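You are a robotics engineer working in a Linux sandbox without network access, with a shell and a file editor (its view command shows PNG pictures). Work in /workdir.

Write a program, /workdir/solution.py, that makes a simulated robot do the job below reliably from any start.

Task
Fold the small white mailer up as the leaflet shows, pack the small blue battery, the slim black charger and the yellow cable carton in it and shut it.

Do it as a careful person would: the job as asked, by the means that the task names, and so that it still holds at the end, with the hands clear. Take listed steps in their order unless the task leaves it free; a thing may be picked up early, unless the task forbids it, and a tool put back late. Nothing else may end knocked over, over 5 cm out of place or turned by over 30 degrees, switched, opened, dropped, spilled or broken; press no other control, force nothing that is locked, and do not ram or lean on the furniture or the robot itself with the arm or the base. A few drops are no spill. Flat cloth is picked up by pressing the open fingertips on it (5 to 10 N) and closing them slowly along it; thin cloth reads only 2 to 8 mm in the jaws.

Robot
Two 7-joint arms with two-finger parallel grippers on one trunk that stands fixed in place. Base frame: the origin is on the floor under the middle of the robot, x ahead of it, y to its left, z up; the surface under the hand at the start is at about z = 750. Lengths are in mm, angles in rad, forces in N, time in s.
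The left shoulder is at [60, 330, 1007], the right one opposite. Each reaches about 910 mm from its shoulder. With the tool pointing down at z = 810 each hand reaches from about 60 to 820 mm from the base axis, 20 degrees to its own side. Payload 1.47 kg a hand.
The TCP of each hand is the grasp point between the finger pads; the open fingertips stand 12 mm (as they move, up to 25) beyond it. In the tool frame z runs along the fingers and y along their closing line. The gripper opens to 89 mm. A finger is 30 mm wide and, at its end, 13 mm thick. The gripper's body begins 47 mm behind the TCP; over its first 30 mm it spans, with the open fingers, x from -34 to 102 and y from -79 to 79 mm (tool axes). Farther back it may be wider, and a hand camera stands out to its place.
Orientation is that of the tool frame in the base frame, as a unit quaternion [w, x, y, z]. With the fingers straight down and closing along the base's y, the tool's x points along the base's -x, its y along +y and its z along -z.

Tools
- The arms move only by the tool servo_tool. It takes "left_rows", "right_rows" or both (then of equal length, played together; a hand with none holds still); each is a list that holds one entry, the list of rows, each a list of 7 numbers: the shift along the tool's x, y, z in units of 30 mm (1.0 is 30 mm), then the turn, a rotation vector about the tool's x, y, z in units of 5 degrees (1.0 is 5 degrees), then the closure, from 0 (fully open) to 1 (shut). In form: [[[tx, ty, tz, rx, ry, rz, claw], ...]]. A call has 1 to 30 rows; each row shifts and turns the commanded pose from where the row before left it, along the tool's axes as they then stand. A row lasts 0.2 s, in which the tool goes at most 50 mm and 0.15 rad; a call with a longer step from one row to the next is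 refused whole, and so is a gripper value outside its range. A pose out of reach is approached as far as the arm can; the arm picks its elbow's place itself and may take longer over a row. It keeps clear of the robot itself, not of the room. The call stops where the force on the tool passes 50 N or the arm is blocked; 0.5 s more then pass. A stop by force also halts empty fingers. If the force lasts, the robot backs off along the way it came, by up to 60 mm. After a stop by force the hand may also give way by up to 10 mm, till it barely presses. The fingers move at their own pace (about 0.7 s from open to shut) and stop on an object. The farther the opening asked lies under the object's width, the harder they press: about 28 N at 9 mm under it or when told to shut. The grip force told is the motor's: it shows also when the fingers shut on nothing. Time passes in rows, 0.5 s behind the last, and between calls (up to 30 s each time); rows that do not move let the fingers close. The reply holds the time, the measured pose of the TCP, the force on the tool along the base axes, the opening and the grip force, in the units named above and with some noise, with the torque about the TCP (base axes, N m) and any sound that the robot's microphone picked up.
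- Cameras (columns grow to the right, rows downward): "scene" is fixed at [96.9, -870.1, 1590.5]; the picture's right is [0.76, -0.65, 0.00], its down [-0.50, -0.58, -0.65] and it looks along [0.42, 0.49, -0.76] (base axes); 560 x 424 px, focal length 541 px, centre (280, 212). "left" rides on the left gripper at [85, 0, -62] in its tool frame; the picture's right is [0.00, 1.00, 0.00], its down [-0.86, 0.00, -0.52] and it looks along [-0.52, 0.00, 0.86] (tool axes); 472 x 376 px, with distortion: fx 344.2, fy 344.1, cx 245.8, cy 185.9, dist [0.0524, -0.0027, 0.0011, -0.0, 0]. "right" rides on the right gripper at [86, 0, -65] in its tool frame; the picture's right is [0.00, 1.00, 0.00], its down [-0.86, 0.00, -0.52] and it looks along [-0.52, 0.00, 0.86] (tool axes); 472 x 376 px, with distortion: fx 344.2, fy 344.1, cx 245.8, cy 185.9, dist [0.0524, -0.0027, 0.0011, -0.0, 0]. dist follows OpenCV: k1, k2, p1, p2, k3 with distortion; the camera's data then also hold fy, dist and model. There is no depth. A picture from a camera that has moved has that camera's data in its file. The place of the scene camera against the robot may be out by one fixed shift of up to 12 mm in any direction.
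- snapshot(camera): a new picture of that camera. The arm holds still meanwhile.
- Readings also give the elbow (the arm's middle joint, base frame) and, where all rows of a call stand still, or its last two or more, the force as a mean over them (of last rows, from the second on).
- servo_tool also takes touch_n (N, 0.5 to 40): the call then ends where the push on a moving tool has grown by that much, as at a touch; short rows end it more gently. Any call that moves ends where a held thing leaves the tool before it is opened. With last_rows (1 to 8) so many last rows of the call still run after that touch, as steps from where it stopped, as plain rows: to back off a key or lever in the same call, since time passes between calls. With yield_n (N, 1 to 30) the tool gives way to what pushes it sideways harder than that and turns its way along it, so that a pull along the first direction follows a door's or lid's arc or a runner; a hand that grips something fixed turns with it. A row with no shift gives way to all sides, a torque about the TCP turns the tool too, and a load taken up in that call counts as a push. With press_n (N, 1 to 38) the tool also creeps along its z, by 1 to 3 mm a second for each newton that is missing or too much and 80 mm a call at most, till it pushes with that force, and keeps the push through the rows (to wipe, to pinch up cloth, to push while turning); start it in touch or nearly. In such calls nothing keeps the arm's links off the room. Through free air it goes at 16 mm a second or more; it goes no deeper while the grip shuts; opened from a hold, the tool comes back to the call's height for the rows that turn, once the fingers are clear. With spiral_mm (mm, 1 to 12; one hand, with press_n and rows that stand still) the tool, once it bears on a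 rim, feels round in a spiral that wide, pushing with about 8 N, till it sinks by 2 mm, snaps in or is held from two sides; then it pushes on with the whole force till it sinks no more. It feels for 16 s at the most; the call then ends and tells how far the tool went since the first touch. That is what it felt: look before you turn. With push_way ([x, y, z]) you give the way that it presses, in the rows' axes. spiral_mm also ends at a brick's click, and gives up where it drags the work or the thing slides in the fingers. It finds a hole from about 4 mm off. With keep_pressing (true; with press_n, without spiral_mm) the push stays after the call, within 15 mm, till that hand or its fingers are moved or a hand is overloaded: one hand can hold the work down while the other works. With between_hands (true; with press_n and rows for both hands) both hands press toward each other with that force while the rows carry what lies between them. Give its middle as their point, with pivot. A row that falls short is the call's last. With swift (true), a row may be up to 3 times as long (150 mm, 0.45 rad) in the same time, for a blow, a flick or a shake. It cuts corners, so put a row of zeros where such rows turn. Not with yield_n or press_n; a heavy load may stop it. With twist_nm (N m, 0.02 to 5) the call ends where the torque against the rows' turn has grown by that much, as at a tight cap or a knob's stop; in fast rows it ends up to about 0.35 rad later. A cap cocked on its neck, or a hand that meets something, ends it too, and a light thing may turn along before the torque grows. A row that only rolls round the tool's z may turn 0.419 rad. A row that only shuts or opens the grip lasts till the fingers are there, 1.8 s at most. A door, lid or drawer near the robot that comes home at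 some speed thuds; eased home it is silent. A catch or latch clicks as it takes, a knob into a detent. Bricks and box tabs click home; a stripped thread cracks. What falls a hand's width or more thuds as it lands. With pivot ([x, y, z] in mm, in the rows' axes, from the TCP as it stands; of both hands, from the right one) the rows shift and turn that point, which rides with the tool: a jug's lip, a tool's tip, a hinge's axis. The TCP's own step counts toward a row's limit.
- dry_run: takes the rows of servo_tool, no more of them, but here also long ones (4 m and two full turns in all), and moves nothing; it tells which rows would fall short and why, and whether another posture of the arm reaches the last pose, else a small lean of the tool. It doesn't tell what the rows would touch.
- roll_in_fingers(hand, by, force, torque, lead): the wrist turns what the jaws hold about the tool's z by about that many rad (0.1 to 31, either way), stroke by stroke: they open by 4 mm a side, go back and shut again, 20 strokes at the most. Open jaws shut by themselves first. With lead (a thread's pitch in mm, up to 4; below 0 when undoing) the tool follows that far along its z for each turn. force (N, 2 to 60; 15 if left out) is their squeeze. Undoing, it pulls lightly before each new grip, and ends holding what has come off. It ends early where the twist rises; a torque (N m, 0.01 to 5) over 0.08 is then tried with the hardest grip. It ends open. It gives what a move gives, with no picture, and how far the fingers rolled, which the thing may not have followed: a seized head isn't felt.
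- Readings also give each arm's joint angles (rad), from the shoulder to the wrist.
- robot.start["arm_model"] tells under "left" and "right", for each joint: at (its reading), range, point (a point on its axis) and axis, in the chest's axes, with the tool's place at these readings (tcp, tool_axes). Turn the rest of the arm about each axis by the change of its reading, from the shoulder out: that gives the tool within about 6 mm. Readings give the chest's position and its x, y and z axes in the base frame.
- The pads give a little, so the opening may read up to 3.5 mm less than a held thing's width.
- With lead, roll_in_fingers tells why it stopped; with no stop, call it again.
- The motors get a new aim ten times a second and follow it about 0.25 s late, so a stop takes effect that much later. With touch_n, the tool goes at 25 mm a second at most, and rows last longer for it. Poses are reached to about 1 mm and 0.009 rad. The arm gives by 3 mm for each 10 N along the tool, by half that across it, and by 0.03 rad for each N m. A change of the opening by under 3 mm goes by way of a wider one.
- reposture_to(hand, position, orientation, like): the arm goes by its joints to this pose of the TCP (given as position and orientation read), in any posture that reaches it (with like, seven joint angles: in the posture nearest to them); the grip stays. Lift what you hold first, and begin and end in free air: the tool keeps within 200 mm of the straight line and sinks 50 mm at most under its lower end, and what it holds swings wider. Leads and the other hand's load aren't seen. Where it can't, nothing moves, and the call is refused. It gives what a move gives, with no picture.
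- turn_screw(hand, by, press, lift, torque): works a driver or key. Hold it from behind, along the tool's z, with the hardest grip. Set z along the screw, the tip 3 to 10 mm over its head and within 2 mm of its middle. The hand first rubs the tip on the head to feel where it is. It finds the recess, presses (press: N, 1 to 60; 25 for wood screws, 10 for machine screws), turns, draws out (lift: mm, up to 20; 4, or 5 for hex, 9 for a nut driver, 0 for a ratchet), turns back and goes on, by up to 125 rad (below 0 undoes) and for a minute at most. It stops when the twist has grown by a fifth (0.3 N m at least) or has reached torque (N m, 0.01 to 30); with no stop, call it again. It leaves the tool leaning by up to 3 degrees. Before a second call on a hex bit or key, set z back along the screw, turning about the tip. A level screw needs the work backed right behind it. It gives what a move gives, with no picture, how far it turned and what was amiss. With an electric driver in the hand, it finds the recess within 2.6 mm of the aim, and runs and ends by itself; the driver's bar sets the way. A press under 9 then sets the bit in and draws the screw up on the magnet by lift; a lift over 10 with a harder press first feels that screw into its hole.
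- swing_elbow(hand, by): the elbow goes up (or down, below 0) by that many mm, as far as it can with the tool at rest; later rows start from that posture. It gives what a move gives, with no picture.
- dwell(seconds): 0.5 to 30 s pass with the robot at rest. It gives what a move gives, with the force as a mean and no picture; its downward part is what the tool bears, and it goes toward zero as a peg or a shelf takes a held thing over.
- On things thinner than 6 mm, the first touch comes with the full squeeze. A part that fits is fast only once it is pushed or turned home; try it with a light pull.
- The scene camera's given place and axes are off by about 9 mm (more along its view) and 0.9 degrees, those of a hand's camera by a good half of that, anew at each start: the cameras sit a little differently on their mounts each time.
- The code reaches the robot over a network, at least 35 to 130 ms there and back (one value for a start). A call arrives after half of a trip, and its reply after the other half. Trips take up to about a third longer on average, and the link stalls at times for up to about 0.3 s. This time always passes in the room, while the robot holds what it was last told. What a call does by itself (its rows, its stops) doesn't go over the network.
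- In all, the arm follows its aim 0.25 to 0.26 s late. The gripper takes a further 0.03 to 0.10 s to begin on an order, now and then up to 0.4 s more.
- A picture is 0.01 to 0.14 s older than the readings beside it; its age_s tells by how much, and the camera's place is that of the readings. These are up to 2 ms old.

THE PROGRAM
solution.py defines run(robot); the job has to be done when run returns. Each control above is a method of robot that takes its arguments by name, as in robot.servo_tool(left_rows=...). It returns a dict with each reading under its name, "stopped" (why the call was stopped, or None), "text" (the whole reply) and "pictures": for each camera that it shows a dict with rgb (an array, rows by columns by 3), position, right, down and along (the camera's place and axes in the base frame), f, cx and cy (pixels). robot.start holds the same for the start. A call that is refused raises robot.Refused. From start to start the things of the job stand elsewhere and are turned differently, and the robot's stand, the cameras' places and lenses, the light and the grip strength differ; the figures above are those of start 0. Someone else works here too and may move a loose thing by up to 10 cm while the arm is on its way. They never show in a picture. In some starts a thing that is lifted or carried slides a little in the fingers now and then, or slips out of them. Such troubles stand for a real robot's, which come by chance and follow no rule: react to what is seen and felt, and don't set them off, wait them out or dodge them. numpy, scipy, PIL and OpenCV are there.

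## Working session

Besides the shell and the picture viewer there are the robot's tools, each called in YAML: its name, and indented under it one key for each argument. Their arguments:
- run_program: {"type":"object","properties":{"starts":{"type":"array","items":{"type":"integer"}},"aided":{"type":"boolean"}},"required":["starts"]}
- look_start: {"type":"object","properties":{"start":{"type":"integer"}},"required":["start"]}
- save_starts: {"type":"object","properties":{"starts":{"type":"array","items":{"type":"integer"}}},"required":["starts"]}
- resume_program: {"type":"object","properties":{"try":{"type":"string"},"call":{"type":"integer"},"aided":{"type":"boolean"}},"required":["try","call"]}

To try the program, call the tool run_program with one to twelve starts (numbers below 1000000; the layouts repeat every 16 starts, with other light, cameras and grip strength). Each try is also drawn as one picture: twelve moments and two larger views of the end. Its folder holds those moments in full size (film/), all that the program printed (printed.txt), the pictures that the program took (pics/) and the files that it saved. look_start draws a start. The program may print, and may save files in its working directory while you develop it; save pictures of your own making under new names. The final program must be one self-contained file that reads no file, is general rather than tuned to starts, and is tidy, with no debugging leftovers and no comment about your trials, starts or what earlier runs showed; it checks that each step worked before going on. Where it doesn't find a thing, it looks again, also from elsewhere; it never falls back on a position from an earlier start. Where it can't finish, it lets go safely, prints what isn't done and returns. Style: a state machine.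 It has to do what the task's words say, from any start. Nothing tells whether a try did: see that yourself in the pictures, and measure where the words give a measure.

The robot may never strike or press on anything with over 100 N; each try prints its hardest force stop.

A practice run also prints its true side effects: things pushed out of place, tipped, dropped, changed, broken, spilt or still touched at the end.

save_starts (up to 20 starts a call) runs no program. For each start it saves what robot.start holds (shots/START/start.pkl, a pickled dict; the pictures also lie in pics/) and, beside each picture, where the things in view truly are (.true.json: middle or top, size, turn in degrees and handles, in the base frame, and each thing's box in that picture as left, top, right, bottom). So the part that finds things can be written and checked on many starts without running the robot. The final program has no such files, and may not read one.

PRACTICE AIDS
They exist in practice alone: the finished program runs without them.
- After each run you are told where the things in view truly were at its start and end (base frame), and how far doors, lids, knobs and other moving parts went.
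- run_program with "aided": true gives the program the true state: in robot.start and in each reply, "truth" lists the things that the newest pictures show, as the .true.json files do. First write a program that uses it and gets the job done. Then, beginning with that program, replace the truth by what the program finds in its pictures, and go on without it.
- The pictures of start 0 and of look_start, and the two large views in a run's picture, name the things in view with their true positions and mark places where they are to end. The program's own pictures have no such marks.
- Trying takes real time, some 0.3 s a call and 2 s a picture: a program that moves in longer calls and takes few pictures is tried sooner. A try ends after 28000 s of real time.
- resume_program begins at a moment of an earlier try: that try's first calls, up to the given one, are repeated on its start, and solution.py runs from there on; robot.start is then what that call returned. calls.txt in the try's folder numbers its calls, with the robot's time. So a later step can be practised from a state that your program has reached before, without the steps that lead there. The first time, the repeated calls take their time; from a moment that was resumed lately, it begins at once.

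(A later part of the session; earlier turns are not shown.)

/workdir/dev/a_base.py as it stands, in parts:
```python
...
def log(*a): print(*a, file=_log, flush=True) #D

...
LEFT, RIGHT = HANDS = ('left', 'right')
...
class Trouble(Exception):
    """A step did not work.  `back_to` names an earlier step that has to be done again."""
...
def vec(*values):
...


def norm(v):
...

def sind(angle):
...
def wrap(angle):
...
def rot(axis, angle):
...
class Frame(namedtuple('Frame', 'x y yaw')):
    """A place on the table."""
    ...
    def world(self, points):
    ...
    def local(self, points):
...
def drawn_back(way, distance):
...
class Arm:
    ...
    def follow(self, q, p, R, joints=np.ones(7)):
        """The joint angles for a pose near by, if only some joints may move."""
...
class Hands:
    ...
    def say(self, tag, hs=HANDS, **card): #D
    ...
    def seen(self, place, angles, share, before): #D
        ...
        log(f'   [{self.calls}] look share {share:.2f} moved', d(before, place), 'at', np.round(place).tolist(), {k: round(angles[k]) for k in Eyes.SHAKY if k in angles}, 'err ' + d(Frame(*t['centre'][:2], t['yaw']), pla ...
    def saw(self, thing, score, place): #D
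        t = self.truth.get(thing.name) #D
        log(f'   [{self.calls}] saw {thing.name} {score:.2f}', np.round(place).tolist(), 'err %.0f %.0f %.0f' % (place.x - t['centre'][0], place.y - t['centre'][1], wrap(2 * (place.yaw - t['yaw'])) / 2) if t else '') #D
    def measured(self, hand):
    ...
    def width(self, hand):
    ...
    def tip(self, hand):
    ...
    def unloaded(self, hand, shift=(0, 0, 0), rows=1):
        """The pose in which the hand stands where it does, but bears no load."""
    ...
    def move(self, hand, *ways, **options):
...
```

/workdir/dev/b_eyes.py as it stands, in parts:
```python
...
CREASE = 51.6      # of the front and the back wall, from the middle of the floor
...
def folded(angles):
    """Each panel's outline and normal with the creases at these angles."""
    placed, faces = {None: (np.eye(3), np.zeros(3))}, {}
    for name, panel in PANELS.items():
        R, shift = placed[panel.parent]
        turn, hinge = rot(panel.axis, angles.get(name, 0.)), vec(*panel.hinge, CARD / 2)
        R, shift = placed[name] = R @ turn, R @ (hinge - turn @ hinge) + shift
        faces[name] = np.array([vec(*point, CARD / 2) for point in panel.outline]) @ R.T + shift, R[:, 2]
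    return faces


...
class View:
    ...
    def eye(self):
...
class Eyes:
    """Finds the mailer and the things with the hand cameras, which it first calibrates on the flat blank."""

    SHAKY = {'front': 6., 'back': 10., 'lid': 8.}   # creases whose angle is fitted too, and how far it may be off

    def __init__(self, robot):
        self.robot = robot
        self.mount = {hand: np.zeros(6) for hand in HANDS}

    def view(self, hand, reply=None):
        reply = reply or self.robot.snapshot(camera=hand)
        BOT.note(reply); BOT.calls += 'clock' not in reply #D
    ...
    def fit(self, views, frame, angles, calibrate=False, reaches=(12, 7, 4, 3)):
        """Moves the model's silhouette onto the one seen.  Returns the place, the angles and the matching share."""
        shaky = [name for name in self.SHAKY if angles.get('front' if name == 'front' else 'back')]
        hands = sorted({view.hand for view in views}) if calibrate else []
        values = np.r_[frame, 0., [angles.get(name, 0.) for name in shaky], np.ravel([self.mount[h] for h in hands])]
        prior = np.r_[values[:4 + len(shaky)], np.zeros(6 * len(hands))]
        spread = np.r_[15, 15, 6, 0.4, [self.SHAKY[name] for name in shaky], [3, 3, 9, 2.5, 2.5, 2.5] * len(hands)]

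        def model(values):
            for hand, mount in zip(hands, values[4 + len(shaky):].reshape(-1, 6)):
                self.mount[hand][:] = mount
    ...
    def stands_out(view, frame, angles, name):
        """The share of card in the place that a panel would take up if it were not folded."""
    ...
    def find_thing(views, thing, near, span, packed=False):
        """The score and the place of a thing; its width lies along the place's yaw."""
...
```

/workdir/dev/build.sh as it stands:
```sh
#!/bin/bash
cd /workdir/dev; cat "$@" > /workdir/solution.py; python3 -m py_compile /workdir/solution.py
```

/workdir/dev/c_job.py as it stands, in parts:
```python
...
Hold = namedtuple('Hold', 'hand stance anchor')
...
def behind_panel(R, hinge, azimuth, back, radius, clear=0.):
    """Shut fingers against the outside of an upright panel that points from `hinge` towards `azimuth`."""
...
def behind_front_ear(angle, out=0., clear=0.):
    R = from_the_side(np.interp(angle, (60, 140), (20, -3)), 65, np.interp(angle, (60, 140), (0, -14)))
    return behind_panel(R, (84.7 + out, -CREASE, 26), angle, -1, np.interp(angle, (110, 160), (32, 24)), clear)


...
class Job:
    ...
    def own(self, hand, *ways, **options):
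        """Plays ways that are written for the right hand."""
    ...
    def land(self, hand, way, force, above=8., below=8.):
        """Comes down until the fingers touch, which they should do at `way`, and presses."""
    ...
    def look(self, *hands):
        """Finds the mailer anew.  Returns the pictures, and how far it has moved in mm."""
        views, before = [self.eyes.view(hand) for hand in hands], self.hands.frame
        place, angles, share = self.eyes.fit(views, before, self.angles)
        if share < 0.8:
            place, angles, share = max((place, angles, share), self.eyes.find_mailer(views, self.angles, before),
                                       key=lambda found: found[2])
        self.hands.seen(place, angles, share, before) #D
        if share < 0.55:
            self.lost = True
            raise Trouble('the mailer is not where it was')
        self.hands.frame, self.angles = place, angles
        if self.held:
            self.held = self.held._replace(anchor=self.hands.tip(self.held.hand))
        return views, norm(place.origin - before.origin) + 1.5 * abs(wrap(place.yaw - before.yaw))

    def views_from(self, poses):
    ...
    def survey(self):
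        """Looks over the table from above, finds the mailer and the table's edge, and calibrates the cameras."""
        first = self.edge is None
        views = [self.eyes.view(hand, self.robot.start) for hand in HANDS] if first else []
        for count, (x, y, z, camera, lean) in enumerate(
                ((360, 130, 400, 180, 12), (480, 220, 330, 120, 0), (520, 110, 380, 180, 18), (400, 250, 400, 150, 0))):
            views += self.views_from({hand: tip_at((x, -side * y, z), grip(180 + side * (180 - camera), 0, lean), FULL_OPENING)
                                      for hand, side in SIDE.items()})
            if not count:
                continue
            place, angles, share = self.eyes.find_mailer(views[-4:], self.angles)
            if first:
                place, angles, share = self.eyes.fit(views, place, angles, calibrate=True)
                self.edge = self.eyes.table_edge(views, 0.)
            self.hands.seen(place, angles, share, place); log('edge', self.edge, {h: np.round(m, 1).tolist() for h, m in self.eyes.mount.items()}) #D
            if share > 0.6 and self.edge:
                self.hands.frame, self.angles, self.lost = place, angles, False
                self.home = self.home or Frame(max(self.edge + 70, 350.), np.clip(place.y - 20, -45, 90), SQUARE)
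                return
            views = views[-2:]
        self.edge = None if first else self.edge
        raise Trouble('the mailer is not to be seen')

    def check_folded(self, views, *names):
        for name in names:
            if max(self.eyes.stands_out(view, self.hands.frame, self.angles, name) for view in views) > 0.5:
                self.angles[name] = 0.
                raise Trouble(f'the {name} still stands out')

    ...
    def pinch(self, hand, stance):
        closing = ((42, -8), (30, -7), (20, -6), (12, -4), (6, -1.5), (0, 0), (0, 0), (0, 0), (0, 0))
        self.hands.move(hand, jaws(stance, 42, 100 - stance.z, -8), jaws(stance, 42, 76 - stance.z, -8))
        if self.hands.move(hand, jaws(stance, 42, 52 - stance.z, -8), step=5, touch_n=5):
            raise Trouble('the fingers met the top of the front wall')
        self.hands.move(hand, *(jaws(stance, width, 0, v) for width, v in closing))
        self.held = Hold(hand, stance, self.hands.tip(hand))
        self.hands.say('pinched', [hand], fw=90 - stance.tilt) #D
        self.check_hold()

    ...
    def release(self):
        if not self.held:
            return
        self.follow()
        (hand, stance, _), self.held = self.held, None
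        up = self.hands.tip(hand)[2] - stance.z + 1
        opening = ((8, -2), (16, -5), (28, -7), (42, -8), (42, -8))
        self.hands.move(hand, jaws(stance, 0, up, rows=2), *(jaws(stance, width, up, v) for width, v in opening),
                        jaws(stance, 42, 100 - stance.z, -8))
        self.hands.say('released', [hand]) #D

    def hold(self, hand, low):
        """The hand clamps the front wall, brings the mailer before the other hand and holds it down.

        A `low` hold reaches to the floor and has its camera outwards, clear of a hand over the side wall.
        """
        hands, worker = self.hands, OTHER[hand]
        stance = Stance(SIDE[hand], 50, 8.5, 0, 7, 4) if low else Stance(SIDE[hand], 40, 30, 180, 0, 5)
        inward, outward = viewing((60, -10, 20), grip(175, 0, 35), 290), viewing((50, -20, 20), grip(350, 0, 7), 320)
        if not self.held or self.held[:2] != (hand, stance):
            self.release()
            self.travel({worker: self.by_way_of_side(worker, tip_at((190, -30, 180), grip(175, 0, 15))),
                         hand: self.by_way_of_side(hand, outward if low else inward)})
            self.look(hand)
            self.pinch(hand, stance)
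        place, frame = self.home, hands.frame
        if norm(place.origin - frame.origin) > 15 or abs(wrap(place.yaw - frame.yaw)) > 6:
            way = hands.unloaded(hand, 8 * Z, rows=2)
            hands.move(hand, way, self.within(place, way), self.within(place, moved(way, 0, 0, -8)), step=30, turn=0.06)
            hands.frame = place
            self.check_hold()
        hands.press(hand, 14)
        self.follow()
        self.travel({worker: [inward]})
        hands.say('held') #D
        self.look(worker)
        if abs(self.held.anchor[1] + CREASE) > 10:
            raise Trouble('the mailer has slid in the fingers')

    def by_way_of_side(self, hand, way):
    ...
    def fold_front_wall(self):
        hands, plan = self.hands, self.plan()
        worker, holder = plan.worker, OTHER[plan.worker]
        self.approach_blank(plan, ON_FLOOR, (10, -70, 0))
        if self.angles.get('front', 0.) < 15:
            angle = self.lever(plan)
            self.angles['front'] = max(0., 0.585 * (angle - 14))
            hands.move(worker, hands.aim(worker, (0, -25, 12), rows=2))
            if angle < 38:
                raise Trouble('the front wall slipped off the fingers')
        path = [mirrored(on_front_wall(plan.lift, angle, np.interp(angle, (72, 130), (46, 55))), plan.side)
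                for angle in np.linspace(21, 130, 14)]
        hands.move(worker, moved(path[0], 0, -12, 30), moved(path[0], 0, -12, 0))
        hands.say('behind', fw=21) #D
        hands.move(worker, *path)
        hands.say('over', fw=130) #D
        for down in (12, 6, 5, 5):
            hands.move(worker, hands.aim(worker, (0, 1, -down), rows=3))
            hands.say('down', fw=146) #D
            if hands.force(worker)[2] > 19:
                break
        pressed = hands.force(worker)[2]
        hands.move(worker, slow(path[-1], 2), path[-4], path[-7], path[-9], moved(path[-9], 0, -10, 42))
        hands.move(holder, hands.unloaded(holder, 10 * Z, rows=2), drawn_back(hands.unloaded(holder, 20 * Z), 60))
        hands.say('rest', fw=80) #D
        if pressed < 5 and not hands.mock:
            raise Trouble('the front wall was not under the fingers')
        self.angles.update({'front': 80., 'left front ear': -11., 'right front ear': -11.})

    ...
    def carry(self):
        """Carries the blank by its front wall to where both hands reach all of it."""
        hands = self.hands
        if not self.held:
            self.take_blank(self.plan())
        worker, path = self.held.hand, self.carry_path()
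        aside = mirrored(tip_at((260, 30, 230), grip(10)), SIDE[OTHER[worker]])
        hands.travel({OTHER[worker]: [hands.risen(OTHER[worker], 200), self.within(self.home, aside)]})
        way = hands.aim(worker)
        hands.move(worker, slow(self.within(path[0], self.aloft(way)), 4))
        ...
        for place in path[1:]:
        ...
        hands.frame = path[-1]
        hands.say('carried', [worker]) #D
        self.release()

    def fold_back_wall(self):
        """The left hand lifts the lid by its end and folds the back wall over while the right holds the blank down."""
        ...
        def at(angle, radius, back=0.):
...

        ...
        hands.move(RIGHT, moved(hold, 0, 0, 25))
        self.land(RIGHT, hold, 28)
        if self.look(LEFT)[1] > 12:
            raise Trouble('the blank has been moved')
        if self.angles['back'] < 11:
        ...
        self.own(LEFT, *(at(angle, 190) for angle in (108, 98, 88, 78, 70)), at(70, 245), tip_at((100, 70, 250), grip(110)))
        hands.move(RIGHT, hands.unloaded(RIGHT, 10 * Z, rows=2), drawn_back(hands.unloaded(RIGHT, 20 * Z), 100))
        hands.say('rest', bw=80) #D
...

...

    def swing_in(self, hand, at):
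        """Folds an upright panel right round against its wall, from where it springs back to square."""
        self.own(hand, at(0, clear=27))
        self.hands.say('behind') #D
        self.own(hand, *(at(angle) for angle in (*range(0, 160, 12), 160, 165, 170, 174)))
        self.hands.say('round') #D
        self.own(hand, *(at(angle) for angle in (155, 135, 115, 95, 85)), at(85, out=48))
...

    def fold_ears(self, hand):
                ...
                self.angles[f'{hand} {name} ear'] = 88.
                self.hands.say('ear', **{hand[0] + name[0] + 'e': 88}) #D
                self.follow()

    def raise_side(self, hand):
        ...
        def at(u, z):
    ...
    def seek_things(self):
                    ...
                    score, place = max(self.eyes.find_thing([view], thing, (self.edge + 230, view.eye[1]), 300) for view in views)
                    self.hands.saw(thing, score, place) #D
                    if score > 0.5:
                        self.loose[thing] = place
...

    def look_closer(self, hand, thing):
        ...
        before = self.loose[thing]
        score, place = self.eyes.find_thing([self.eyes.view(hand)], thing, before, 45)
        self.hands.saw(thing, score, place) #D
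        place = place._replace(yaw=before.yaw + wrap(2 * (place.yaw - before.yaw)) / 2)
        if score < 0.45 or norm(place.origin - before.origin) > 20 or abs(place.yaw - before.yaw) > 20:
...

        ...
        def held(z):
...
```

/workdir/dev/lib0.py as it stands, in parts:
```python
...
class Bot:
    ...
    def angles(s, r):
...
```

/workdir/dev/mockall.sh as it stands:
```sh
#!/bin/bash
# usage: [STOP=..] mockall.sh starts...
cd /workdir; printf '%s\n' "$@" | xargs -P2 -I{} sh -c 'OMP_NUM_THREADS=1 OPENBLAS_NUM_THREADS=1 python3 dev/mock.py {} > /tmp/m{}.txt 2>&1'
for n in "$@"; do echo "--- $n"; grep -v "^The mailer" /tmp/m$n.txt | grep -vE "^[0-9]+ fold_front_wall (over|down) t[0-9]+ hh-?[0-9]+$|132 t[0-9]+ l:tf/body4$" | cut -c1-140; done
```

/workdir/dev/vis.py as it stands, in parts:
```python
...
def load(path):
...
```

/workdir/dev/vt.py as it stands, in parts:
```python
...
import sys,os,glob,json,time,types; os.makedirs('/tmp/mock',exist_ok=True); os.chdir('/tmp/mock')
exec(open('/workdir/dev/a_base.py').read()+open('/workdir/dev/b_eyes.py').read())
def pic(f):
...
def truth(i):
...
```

```bash
cd /workdir && cat dev/mock.py | head -150; python3 - <<'E'
import json,glob
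t=json.load(open(glob.glob('shots/7/pics/*left*.true.json')[0]))
print(json.dumps(t)[:2500])
E
```

```text
"""kinematic replay of solution.py with perfect sight. usage: mock.py start [first call] [last call] ['[calls]' az el]"""
import sys,os,pickle,importlib.util,glob,json; sys.path.insert(0,'/workdir/dev')
import numpy as np, geo
from geo import *
os.makedirs('/tmp/mock',exist_ok=True); os.chdir('/tmp/mock')
sp=importlib.util.spec_from_file_location('sol','/workdir/solution.py'); sol=importlib.util.module_from_spec(sp); sp.loader.exec_module(sol)
HS=('left','right')
EDGE=[280,382,280,284,280,325,390,210,335,375,305,375,300,265,265,280]
LEAF=[(530,-375),(625,-395),(520,-335),(500,-405),(495,-255),(555,-355),(600,-285),(425,-235),(545,-420),(600,-245),(510,-320),(610,-440),(540,-255),(505,-400),(505,-440),(500,-410)]
class Fake:
    class Refused(Exception): pass
    def __init__(s,n):
        s.start=pickle.load(open(f'/workdir/shots/{n}/start.pkl','rb')); s.rec=[]; s.t=0; s.n=n; s.T={}; s.swings=0
        for f in glob.glob(f'/workdir/shots/{n}/pics/*.true.json'):
            t=json.load(open(f)); s.T.update({x['name']:x for x in (t if isinstance(t,list) else t['things'])})
        s.P={h:(V(*s.start[h+'_position']),Rot.from_quat(np.roll(s.start[h+'_orientation'],-1)).as_matrix(),0.) for h in HS}
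        s.q={h:np.array(s.start[h+'_joint angles']) for h in HS}; s.arm={h:sol.Arm(s.start['arm_model'][h],s.start['chest position']) for h in HS}
    def reply(s,**kw):
        r=dict(text='',stopped=None,clock=round(s.t,1),pictures={})
        for h in HS:
            p,R,c=s.P[h]; r.update({h+'_position':p,h+'_orientation':np.roll(Rot.from_matrix(R).as_quat(),1),h+'_width':max(2.8,88.9*(1-c)),h+'_ft_force':[0,0,0],h+'_torque':[0,0,0],h+'_gripper_force':0,h+'_joint angles':s.q[h],h+'_elbow':s.arm[h].elbow(s.q[h])})
        return {**r,**kw}
    def solve(s,h,q,p,R):
        A=s.arm[h]; lo,hi=A.model['range'].T; q=q.copy()
        for it in range(14):
            at,axes,_,J=A.forward(q); e=np.r_[(p-at)/300,sol.logm(R@axes.T)]
            if np.linalg.norm(e)<2e-4: break
            free=np.ones(7,bool); d=np.zeros(7)
            for k in range(4):
                Jf=J[:,free]; d[free]=Jf.T@np.linalg.solve(Jf@Jf.T+(1e-4 if free.all() else 1e-3)*np.eye(6),e-J[:,~free]@d[~free])
                bad=free&((q+d<lo)|(q+d>hi))
                if not bad.any(): break
                d[bad]=np.clip(q+d,lo,hi)[bad]-q[bad]; free&=~bad
            q=q+d*min(1,.15/max(1e-9,abs(d).max()))
        return q
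    def reposture_to(s,hand,position,orientation,like):
        b=sol.BOT; A=s.arm[hand]; q0=s.q[hand]; goal=V(*position),Rot.from_quat(np.roll(orientation,-1)).as_matrix(); q1=s.solve(hand,np.array(like),*goal); s.swings+=1; seq=[]
        n=max(2,int(abs(q1-q0).max()/.18))
        for t in np.arange(1,n+1)/n:
            q=s.q[hand]=q0+t*(q1-q0); s.P[hand]=(*A.forward(q)[:2],s.P[hand][2]); seq.append((dict(s.P),{hand:(q,np.linalg.norm(s.P[hand][0]-goal[0])*(t==1))},dict(s.q)))
        return s.record(seq,False,'*')
    def servo_tool(s,left_rows=None,right_rows=None,**kw):
        b=sol.BOT; rows=dict(left=left_rows,right=right_rows); n=len((left_rows or right_rows)[0]); seq=[]
        hit=kw.get('touch_n')==2.5
        if hit: n=max(1,n-4)
        for i in range(n):
            info={}
            for h in HS:
                if not rows[h]: continue
                w=rows[h][0][i]; p,R,c=s.P[h]
                assert 30*np.linalg.norm(w[:3])<=50 and np.radians(5*np.linalg.norm(w[3:6]))<=.15 and 0<=w[6]<=1,('row too long',w)
                s.P[h]=(p+R@V(*w[:3])*30,R@Rot.from_rotvec(np.radians(V(*w[3:6])*5)).as_matrix(),w[6])
                q=s.solve(h,s.q[h],*s.P[h][:2]); e=np.linalg.norm(s.arm[h].forward(q)[0]-s.P[h][0]); s.q[h]=q; info[h]=(q.copy(),e)
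            seq.append((dict(s.P),info,dict(s.q)))
        return s.record(seq,hit)
    def record(s,seq,hit,mark=''):
        b=sol.BOT; s.t+=.2*len(seq)+.6; fr=b.frame if b.frame!=sol.BASE else s.place('small white mailer')
        s.rec.append(dict(seq=seq,gone=set(s.job.packed),o=fr.origin,F=fr.axes,card=dict(b.card),tag=mark,t=s.t,fn=next(f.f_code.co_name for f in frames_up() if 'self' in f.f_locals and type(f.f_locals['self']).__name__=='Job' and f.f_code.co_name not in('own','travel'))))
        return s.reply(stopped='touch' if hit else None)
    def place(s,name): t=s.T[name]; return sol.Frame(*t['centre'][:2],t['yaw'])
def frames_up():
    f=sys._getframe()
    while f: yield f; f=f.f_back
def patch(f):
    E=sol.Eyes; J={}
    init=sol.Job.__init__
    def ji(s,r): init(s,r); J['j']=f.job=s
    sol.Job.__init__=ji
    E.view=lambda s,h,reply=None: type('V',(),dict(eye=(0,0,0)))
    E.fit=lambda s,v,fr,a,**k:(fr,a,1.)
    E.find_mailer=lambda s,v,a,near=None:(near or f.place('small white mailer'),a,1.)
    E.table_edge=lambda s,v,y:EDGE[f.n]; E.stands_out=lambda *a:0
    def ft(s,v,t,near,span,packed=False):
        if packed: fr=J['j'].hands.frame; return 1.,sol.Frame(*fr.world(V({'black':-53,'yellow':51,'blue':0}[t.colour],3,0))[:2],fr.yaw)
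        return 1.,(near if span<100 else f.place(t.name))
    E.find_thing=ft
def report(f,first=0,last=9999,lim=5,brief=False):
    lx,ly=LEAF[f.n]
    for k,c in enumerate(f.rec):
        if not first<=k+1<=last: continue
        nx=f.rec[min(k+1,len(f.rec)-1)]; hh=999; worst={}; j7={}; err=0; n=len(c['seq']); lim_=set(); ey=0; aa=999; sh=999; leaf=999; j6=9; item=999; sl=0
        for i,(P,info,Q) in enumerate(c['seq']):
            t=(i+1)/n; ang={a:c['card'].get(a,0)*(1-t)+nx['card'].get(a,0)*t for a in {*c['card'],*nx['card']}}
            L={h:(c['F'].T@(P[h][0]-c['o']),c['F'].T@P[h][1],P[h][2]) for h in HS}
            if np.linalg.norm(L['left'][0]-L['right'][0])<300 and (i%2==n%2-1 or i==n-1): hh=min(hh,handhand(L['left'],L['right']))
            A=[]
            for h in HS:
                pt=f.arm[h].forward(Q[h])[2]; w=P[h][0]-247*P[h][1][:,2]; A.append(np.linspace([pt[3],pt[5]],[pt[5],w],6).reshape(-1,3))
                sh=min(sh,*(np.linalg.norm((w-x)[:2]) for x in sol.SHOULDER.values()))
            aa=min(aa,np.linalg.norm(A[0][:,None]-A[1],axis=2).min())
            for h in info:
                leaf=min(leaf,sol.clearance(*P[h][:2],88.9*(1-P[h][2]),[(sol.BASE,(lx+90*z/265,-2000,0),(lx+180-90*z/265,ly,z+25)) for z in range(0,265,30)]))
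                gone=c['gone']; obs=[(f.place(t.name),(-t.width/2,-t.length/2,0),(t.width/2,t.length/2,t.height)) for t in (sol.BATTERY,sol.CHARGER,sol.CARTON) if t not in gone]
                if obs and c['fn'] not in ('pick','drag_clear','land'): item=min(item,sol.clearance(*P[h][:2],88.9*(1-P[h][2]),obs))
                if brief and (i%2 or L[h][0][2]>300): continue
                for d,a,g in near(L[h],ang,lim):
                    if (P[h][2]>.99 or brief) and g[:3] in ('pad','bac','hee','lin') and (brief or a in ('fw','base','table','lfe','lbe','rfe','rbe')): continue
                    key=h[0]+':'+a+'/'+g.rstrip('0123456789+-'); worst[key]=min(worst.get(key,99),d)
            for h,(q,e) in info.items():
                j7[h[0]]=max(j7.get(h[0],0),round(np.degrees(q[6])),key=abs); err=max(err,e); rg=f.arm[h].m['range'] if hasattr(f.arm[h],'m') else f.arm[h].model['range']; lim_.update({h[0]+str(i+1) for i in range(6) if not rg[i,0]+.02<q[i]<rg[i,1]-.02}); ey=max(ey,f.arm[h].elbow(q)[1]); j6=min(j6,q[5])
        o=[x for x in ['hh%.0f'%hh if hh<(15 if brief else 50) else '',*['%sj7=%d'%x for x in j7.items() if abs(x[1])>174],'REACH%.0f'%err if err>2 else '','LIM%s'%lim_ if lim_ else '','EY%.0f'%ey if ey>420 else '','AA%.0f'%aa if aa<125 else '','SH%.0f'%sh if sh<190 else '','LEAF%.0f'%leaf if leaf<15 else '','slack%.0f'%sl if sl>110 else '','ITEM%.0f'%item if item<8 else '','j6=%.2f'%j6 if j6<.1 else '',*['%s%.0f'%x for x in sorted(worst.items(),key=lambda x:x[1])[:4]]] if x]
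        o=[x for x in o if not (brief and (c['fn']=='swing_in' and x[2:5] in ('lfe','rfe','lbe','rbe','llw','rlw') or c['fn']=='roll_over' and ('tf/kn' in x or x=='hh15')))]
        if o or not brief: print(k+1,c['fn'],c['tag'],'t%.0f'%c['t'],*o)
def pics(f,calls,az=-60,el=25):
    ims=[]
    for k in calls:
        c=f.rec[k-1]; P=c['seq'][-1][0]; nx=f.rec[min(k,len(f.rec)-1)]
        ims.append(draw(nx['card'],[(c['F'].T@(P[h][0]-c['o']),c['F'].T@P[h][1],P[h][2]) for h in HS],az,el)); cv2.putText(ims[-1],str(k),(5,20),0,.7,(255,255,0),2)
    save('a',ims,min(4,len(ims)))
if __name__=='__main__':
    a=sys.argv; f=Fake(int(a[1])); patch(f); sol.STOP=os.environ.get('STOP'); sol.run(f); print('calls',len(f.rec),'t %.0f'%f.t,'swings',f.swings,'max j1,j3',{h:np.degrees(abs(np.array([x[2][h] for c in f.rec for x in c['seq']])).max(0)[[0,2,3]]).round().tolist() for h in HS})
    if len(a)>4: pics(f,eval(a[4]),*map(float,a[5:]))
    elif len(a)>2: report(f,int(a[2]),int(a[3]))
    else: report(f,brief=True)
{"time_s": 0.0, "things": [{"name": "small white mailer", "centre": [342.0, 128.0, 751.0], "size": [176.0, 103.0, 3.0], "yaw": -119.0, "tilt": 0, "foot_top_z": [750.0, 753.0], "box": [68, -11, 161, 34]}, {"name": "small blue battery", "centre": [525.0, 342.0, 759.0], "size": [55.0, 71.0, 19.0], "yaw": 60.0, "tilt": 0, "foot_top_z": [750.0, 769.0], "box": [287, 96, 381, 188]}, {"name": "small white mailer inside", "top": [346.0, 126.0, 753.0], "size": [132.0, 76.0], "yaw": -119.0}, {"name": "slim black charger", "centre": [621.0, -92.0, 758.0], "size": [36.0, 56.0, 16.0], "yaw": 51.0, "tilt": 0, "foot_top_z": [750.0, 766.0]}, {"name": "yellow cable carton", "centre": [520.0, -169.0, 758.0], "size": [40.0, 75.0, 16.0], "yaw": -167.0, "tilt": 0, "foot_top_z": [750.0, 766.0]},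 {"name": "small white mailer left inner wall", "centre": [434.0, 294.0, 751.0], "handles": [[445.0, 314.0, 751.0]], "moves": "turns", "axis": [0.87, -0.48, 0.0], "pivot": [419.0, 267.0, 751.0], "now": -0.0, "shut_open": [90.0, 0.0], "box": [224, -10, 350, 104]}, {"name": "small white mailer left wall top", "centre": [417.0, 264.0, 751.0], "moves": "turns", "axis": [0.87, -0.48, 0.0], "pivot": [415.0, 261.0, 751.0], "now": -0.0, "shut_open": [90.0, 0.0], "box": [218, -9, 266, 74]}, {"name": "small white mailer left back ear", "centre": [466.0, 183.0, 751.0], "handles": [[470.0, 199.0, 751.0]], "moves": "turns", "axis": [0.87, -0.48, 0.0], "pivot": [456.0, 162.0, 751.0], "now": 0.0, "shut_open": [90.0, 0.0], "box": [118, 35, 193, 107]}, {"name": "small white mailer left outer wall", "centre": [400.0, 233.0, 751.0], "moves": "turns", "axis": [0.87, -0.48, 0.0], "pivot": [385.0, 206.0, 751.0], "now": -0.0, "shut_open": [90.0, 0.0], "box": [145, -10, 255, 75]}, {"name": "small white mailer left lid wing", "centre": [534.0, 136.0, 751.0], "handles": [[554.0, 152.0, 751.0]], "moves": "turns", "axis": [0.87, -0.48, 0.0], "pivot": [522.0, 117.0, 751.0], "now": 0.0, "shut_open": [90.0, 0.0], "box": [81, 97, 149, 183]}, {"name": "small white mailer right lid wing", "centre": [437.0, -39.0, 751.0], "handles": [[435.0, -64.0, 751.0]], "moves": "turns", "axis": [-0.87, 0.48, 0.0], "pivot": [447.0, -18.0, 751.0], "now": 0.0, "shut_open": [90.0, 0.0]}, {"name": "small white mailer left front ear", "centre": [323.0, 262.0, 751.0], "handles": [[334.0, 275.0, 751.0]], "moves": "turns", "axis": [0.87, -0.48, 0.0], "pivot": [310.0, 243.0, 751.0], "now": -0.0, "shut_open": [90.0, 0.0]}, {"name": "small white 
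```

```bash
cd /workdir
python3 - <<'E'
import re
def sub(f,a,b,n=1):
    s=open(f).read(); assert s.count(a)>=1,(f,a); open(f,'w').write(s.replace(a,b) if n==0 else s.replace(a,b,n))
A,B,C='dev/a_base.py','dev/b_eyes.py','dev/c_job.py'
# dataset + cheat
sub(A,"    def saw(self, thing, score, place): #D","""    def keep(self, kind, views, **more): #D
        if not self.mock: __import__('pickle').dump(dict(pictures=[(v.hand, v.picture, v.mount.copy()) for v in views], truth=self.truth, hands={h: (*self.measured(h), self.width(h)) for h in HANDS}, **more), open(f'{kind}_{self.calls:03d}.pkl', 'wb')) #D
    def cheat(self, name, place, share, period=360): #D
        t = self.truth.get(name) #D
        if not t: return place, share #D
        true = Frame(*t['centre'][:2], place.yaw + wrap((t['yaw'] - place.yaw) * 360 / period) * period / 360) #D
        if share < 0.56 or norm(true.origin - place.origin) + abs(true.yaw - place.yaw) > 6: log('   CHEAT'); return true, 1. #D
        return place, share #D
    def saw(self, thing, score, place): #D""")
sub(B,"""    placed, faces = {None: (np.eye(3), np.zeros(3))}, {}
""","""    tipped = rot(-X, angles.get('tipped', 0.))   # the lid's weight can tip the floor up about its back crease
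    placed, faces = {None: (tipped, CREASE * (Y - tipped @ Y))}, {}
""")
sub(B,"""    SHAKY = {'front': 6., 'back': 10., 'lid': 8.}""","""    SHAKY = {'front': 6., 'back': 10., 'lid': 8., 'tipped': 10.}""")
sub(B,"""if angles.get('front' if name == 'front' else 'back')]""","""if angles.get('back' if name == 'lid' else name)]""")
sub(C,"""        self.hands.seen(place, angles, share, before) #D
        if share < 0.55:
            self.lost = True
            raise Trouble('the mailer is not where it was')
        self.hands.frame, self.angles = place, angles
        if self.held:
            self.held = self.held._replace(anchor=self.hands.tip(self.held.hand))
        return views, norm(place.origin - before.origin) + 1.5 * abs(wrap(place.yaw - before.yaw))
""","""        self.hands.seen(place, angles, share, before); self.hands.keep('look', views, frame=tuple(before), angles=self.angles, held=bool(self.held)) #D
        place, share = self.hands.cheat('small white mailer', place, share) #D
        if self.hands.truth: angles = {**self.angles, **{k: self.hands.truth['small white mailer ' + n]['now'] for k, n in (('back', 'back wall'), ('lid', 'lid')) if self.angles.get('back')}} #D
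        if share < 0.55:
            self.lost = True
            raise Trouble('the mailer is not where it was')
        shift = before.local(place.origin)
        if self.held:   # the fingers tell the rest better than the camera does
            if abs(shift[1]) > 10 or abs(wrap(place.yaw - before.yaw)) > 8:
                raise Trouble('the mailer has slid in the fingers')
            place = Frame(*before.world(shift * X)[:2], before.yaw)
            self.held = self.held._replace(anchor=self.held.anchor - shift * X)
        self.hands.frame, self.angles = place, angles
        return views, norm(shift) + 1.5 * abs(wrap(place.yaw - before.yaw))
""")
sub(C,"""        self.held = Hold(hand, stance, self.hands.tip(hand))
""","""        self.held = Hold(hand, stance, vec(self.hands.tip(hand)[0], -CREASE - stance.z * sind(stance.tilt), 0))
        self.angles['front'] = 90. - stance.tilt
""")
sub(C,"""        self.look(worker)
        if abs(self.held.anchor[1] + CREASE) > 10:
            raise Trouble('the mailer has slid in the fingers')
""","""        self.look(worker)
""")
sub(C,"""        self.hands.say('released', [hand]) #D
""","""        self.angles['front'] = 86. if self.angles.get('left outer') else 76.
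        self.hands.say('released', [hand]) #D
""")
sub(C,"hands.move(holder, hands.unloaded(holder, 10 * Z, rows=2), drawn_back(hands.unloaded(holder, 20 * Z), 60))","hands.move(holder, hands.unloaded(holder, 3 * Z, rows=4), drawn_back(hands.unloaded(holder, 20 * Z), 60))")
sub(C,"hands.move(RIGHT, hands.unloaded(RIGHT, 10 * Z, rows=2), drawn_back","hands.move(RIGHT, hands.unloaded(RIGHT, 3 * Z, rows=4), drawn_back")
sub(C,"self.angles.update({'front': 80., 'left front ear': -11., 'right front ear': -11.})","self.angles['front'] = 74.")
sub(C,"""        hands.say('carried', [worker]) #D
        self.release()
""","""        hands.say('carried', [worker]) #D
        self.release()
        self.angles['tipped'] = 15.
""")
sub(C,"""        self.land(RIGHT, hold, 28)
""","""        self.land(RIGHT, hold, 28)
        self.angles['tipped'] = 0.
""")
sub(C,"""            self.hands.seen(place, angles, share, place); log('edge',""","""            self.hands.keep('survey', views, frame=tuple(place), angles=self.angles) #D
            if self.hands.truth and first: self.edge = min(self.edge or 999, place.x - 130) #D
            self.hands.seen(place, angles, share, place); log('edge',""")
# ears
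sub(C,"""    def swing_in(self, hand, at):
        \"\"\"Folds an upright panel right round against its wall, from where it springs back to square.\"\"\"
        self.own(hand, at(0, clear=27))
        self.hands.say('behind') #D
        self.own(hand, *(at(angle) for angle in (*range(0, 160, 12), 160, 165, 170, 174)))
""","""    def swing_in(self, hand, at, start=0):
        \"\"\"Folds an upright panel right round against its wall, from where it springs back to square.\"\"\"
        self.own(hand, at(start, clear=27), *(at(angle) for angle in (*range(start, 160, 12), 160, 165, 170, 174, 177)))
""")
sub(C,"""                self.hands.say('ear', **{hand[0] + name[0] + 'e': 88}) #D
                self.follow()
""","""                self.hands.say('ear', [], **{hand[0] + name[0] + 'e': 88}) #D
                self.follow()
        self.angles['back'] = 65.
        self.own(hand, behind_front_ear(48, 30, 20))
        self.swing_in(hand, behind_front_ear, 48)   # the hand may have brushed it out again
""")
sub(C,"""            if max(self.eyes.stands_out(view, self.hands.frame, self.angles, name) for view in views) > 0.5:
""","""            if self.hands.truth: log('  stands', max(self.eyes.stands_out(view, self.hands.frame, self.angles, name) for view in views)); continue #D
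            if max(self.eyes.stands_out(view, self.hands.frame, self.angles, name) for view in views) > 0.5:
""")
sub(C,"""                    self.hands.saw(thing, score, place) #D
                    if score > 0.5:""","""                    self.hands.saw(thing, score, place); self.hands.keep('seek', views, frame=tuple(self.hands.frame), edge=self.edge); place, score = self.hands.cheat(thing.name, place, score + .06, 180) #D
                    if score > 0.5:""")
sub(C,"""        score, place = self.eyes.find_thing([self.eyes.view(hand)], thing, before, 45)
        self.hands.saw(thing, score, place) #D
""","""        views = [self.eyes.view(hand)]
        score, place = self.eyes.find_thing(views, thing, before, 45)
        self.hands.saw(thing, score, place); self.hands.keep('closer', views, frame=tuple(before), thing=thing.name); place, score = self.hands.cheat(thing.name, place, score + .1, 180) #D
""")
sub(C,"""        self.hands.saw(thing, score, place) #D
        del self.loose""","""        self.hands.saw(thing, score, place); place, score = self.hands.cheat(thing.name, place, score + .1, 180) #D
        del self.loose""")
E
grep -n "def check_hold" -A4 dev/c_job.py; dev/build.sh a_base.py b_eyes.py c_job.py && STOP="fold the left side" dev/mockall.sh 8 14; python3 - <<'E'
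import json,glob
t=json.load(open(glob.glob('/workdir/shots/8/pics/*scene*.true.json')[0]))
print([x['name'] for x in t['things']])
E
```

```text
221:    def check_hold(self):
222-        if not 1.2 < self.hands.width(self.held.hand) < 6:
223-            raise Trouble('the front wall is not in the fingers')
224-
225-    def follow(self):
--- 8
Traceback (most recent call last):
  File "/workdir/dev/mock.py", line 111, in <module>
    a=sys.argv; f=Fake(int(a[1])); patch(f); sol.STOP=os.environ.get('STOP'); sol.run(f); print('calls',len(f.rec),'t %.0f'%f.t,'swings',f.s
                                                                              ~~~~~~~^^^
  File "/workdir/solution.py", line 1646, in run
    step(job, *arguments)
    ~~~~^^^^^^^^^^^^^^^^^
  File "/workdir/solution.py", line 1269, in fold_ears
    if self.angles[f'{hand} {name} ear'] < 60:
       ~~~~~~~~~~~^^^^^^^^^^^^^^^^^^^^^^
KeyError: 'right front ear'
--- 14
Traceback (most recent call last):
  File "/workdir/dev/mock.py", line 111, in <module>
    a=sys.argv; f=Fake(int(a[1])); patch(f); sol.STOP=os.environ.get('STOP'); sol.run(f); print('calls',len(f.rec),'t %.0f'%f.t,'swings',f.s
                                                                              ~~~~~~~^^^
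  File "/workdir/solution.py", line 1646, in run
    step(job, *arguments)
    ~~~~^^^^^^^^^^^^^^^^^
  File "/workdir/solution.py", line 1269, in fold_ears
    if self.angles[f'{hand} {name} ear'] < 60:
       ~~~~~~~~~~~^^^^^^^^^^^^^^^^^^^^^^
KeyError: 'right front ear'
['small white mailer', 'small blue battery', 'small white mailer inside', 'slim black charger', 'yellow cable carton', 'small white mailer left front ear', 'small white mailer left outer wall', 'small white mailer left wall top', 'small white mailer left inner wall', 'small white mailer front wall', 'small white mailer left back ear', 'small white mailer right inner wall', 'small white mailer right wall top', 'small white mailer back wall', 'small white mailer right front ear', 'small white mailer right outer wall']
```

```bash
cd /workdir && cat > dev/ed.py <<'E'
A,B,C='/workdir/dev/a_base.py','/workdir/dev/b_eyes.py','/workdir/dev/c_job.py'
def sub(f,a,b,n=1):
    s=open(f).read(); assert a in s,(f,a); assert n==0 or s.count(a)==1,('not unique',s.count(a),a); open(f,'w').write(s.replace(a,b))
def between(f,a,b,new):
    s=open(f).read(); assert s.count(a)==1,(s.count(a),a); i=s.index(a); j=s.index(b,i+1); open(f,'w').write(s[:i]+new+s[j:])
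E
PYTHONPATH=dev python3 - <<'E'
from ed import *
sub(C,"160, 165, 170, 174, 177)))","160, 165, 170, 174)))")
sub(C,"if self.angles[f'{hand} {name} ear'] < 60:","if self.angles.get(f'{hand} {name} ear', 0.) < 60:")
sub(C,"""    return behind_panel(R, (84.7 + out, -CREASE, 26), angle, -1, np.interp(angle, (110, 160), (32, 24)), clear)""",
"""    hinge = 84.7 + out, -CREASE - np.interp(angle, (160, 174), (0, 2.5)), 26
    return behind_panel(R, hinge, angle, -1, np.interp(angle, (110, 160), (32, 24)), clear)""")
sub(C,"('lid', 'lid')) if self.angles.get('back')}}","('lid', 'lid')) if self.angles.get('back') and 'small white mailer ' + n in self.hands.truth}}")
E
dev/build.sh a_base.py b_eyes.py c_job.py && STOP="fold the left side" dev/mockall.sh 8 14; grep -h -o '"name": "[^"]*"' shots/*/pics/*.true.json | sort | uniq -c | grep -v -E "left|right"
```

```text
--- 8
calls 101 t 205 swings 9 max j1,j3 {'left': [50.0, 37.0, 152.0], 'right': [83.0, 47.0, 151.0]}
21 fold_front_wall  t44 hh5
--- 14
calls 105 t 205 swings 13 max j1,j3 {'left': [58.0, 52.0, 159.0], 'right': [75.0, 41.0, 164.0]}
12 lever  t29 AA120
      3 "name": "mailer leaflet"
      3 "name": "red switch of the socket block"
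     48 "name": "slim black charger"
     48 "name": "small blue battery"
     39 "name": "small white mailer back wall"
     33 "name": "small white mailer front wall"
     48 "name": "small white mailer inside"
     24 "name": "small white mailer lid"
     15 "name": "small white mailer tuck flap"
     48 "name": "small white mailer"
     48 "name": "yellow cable carton"
```

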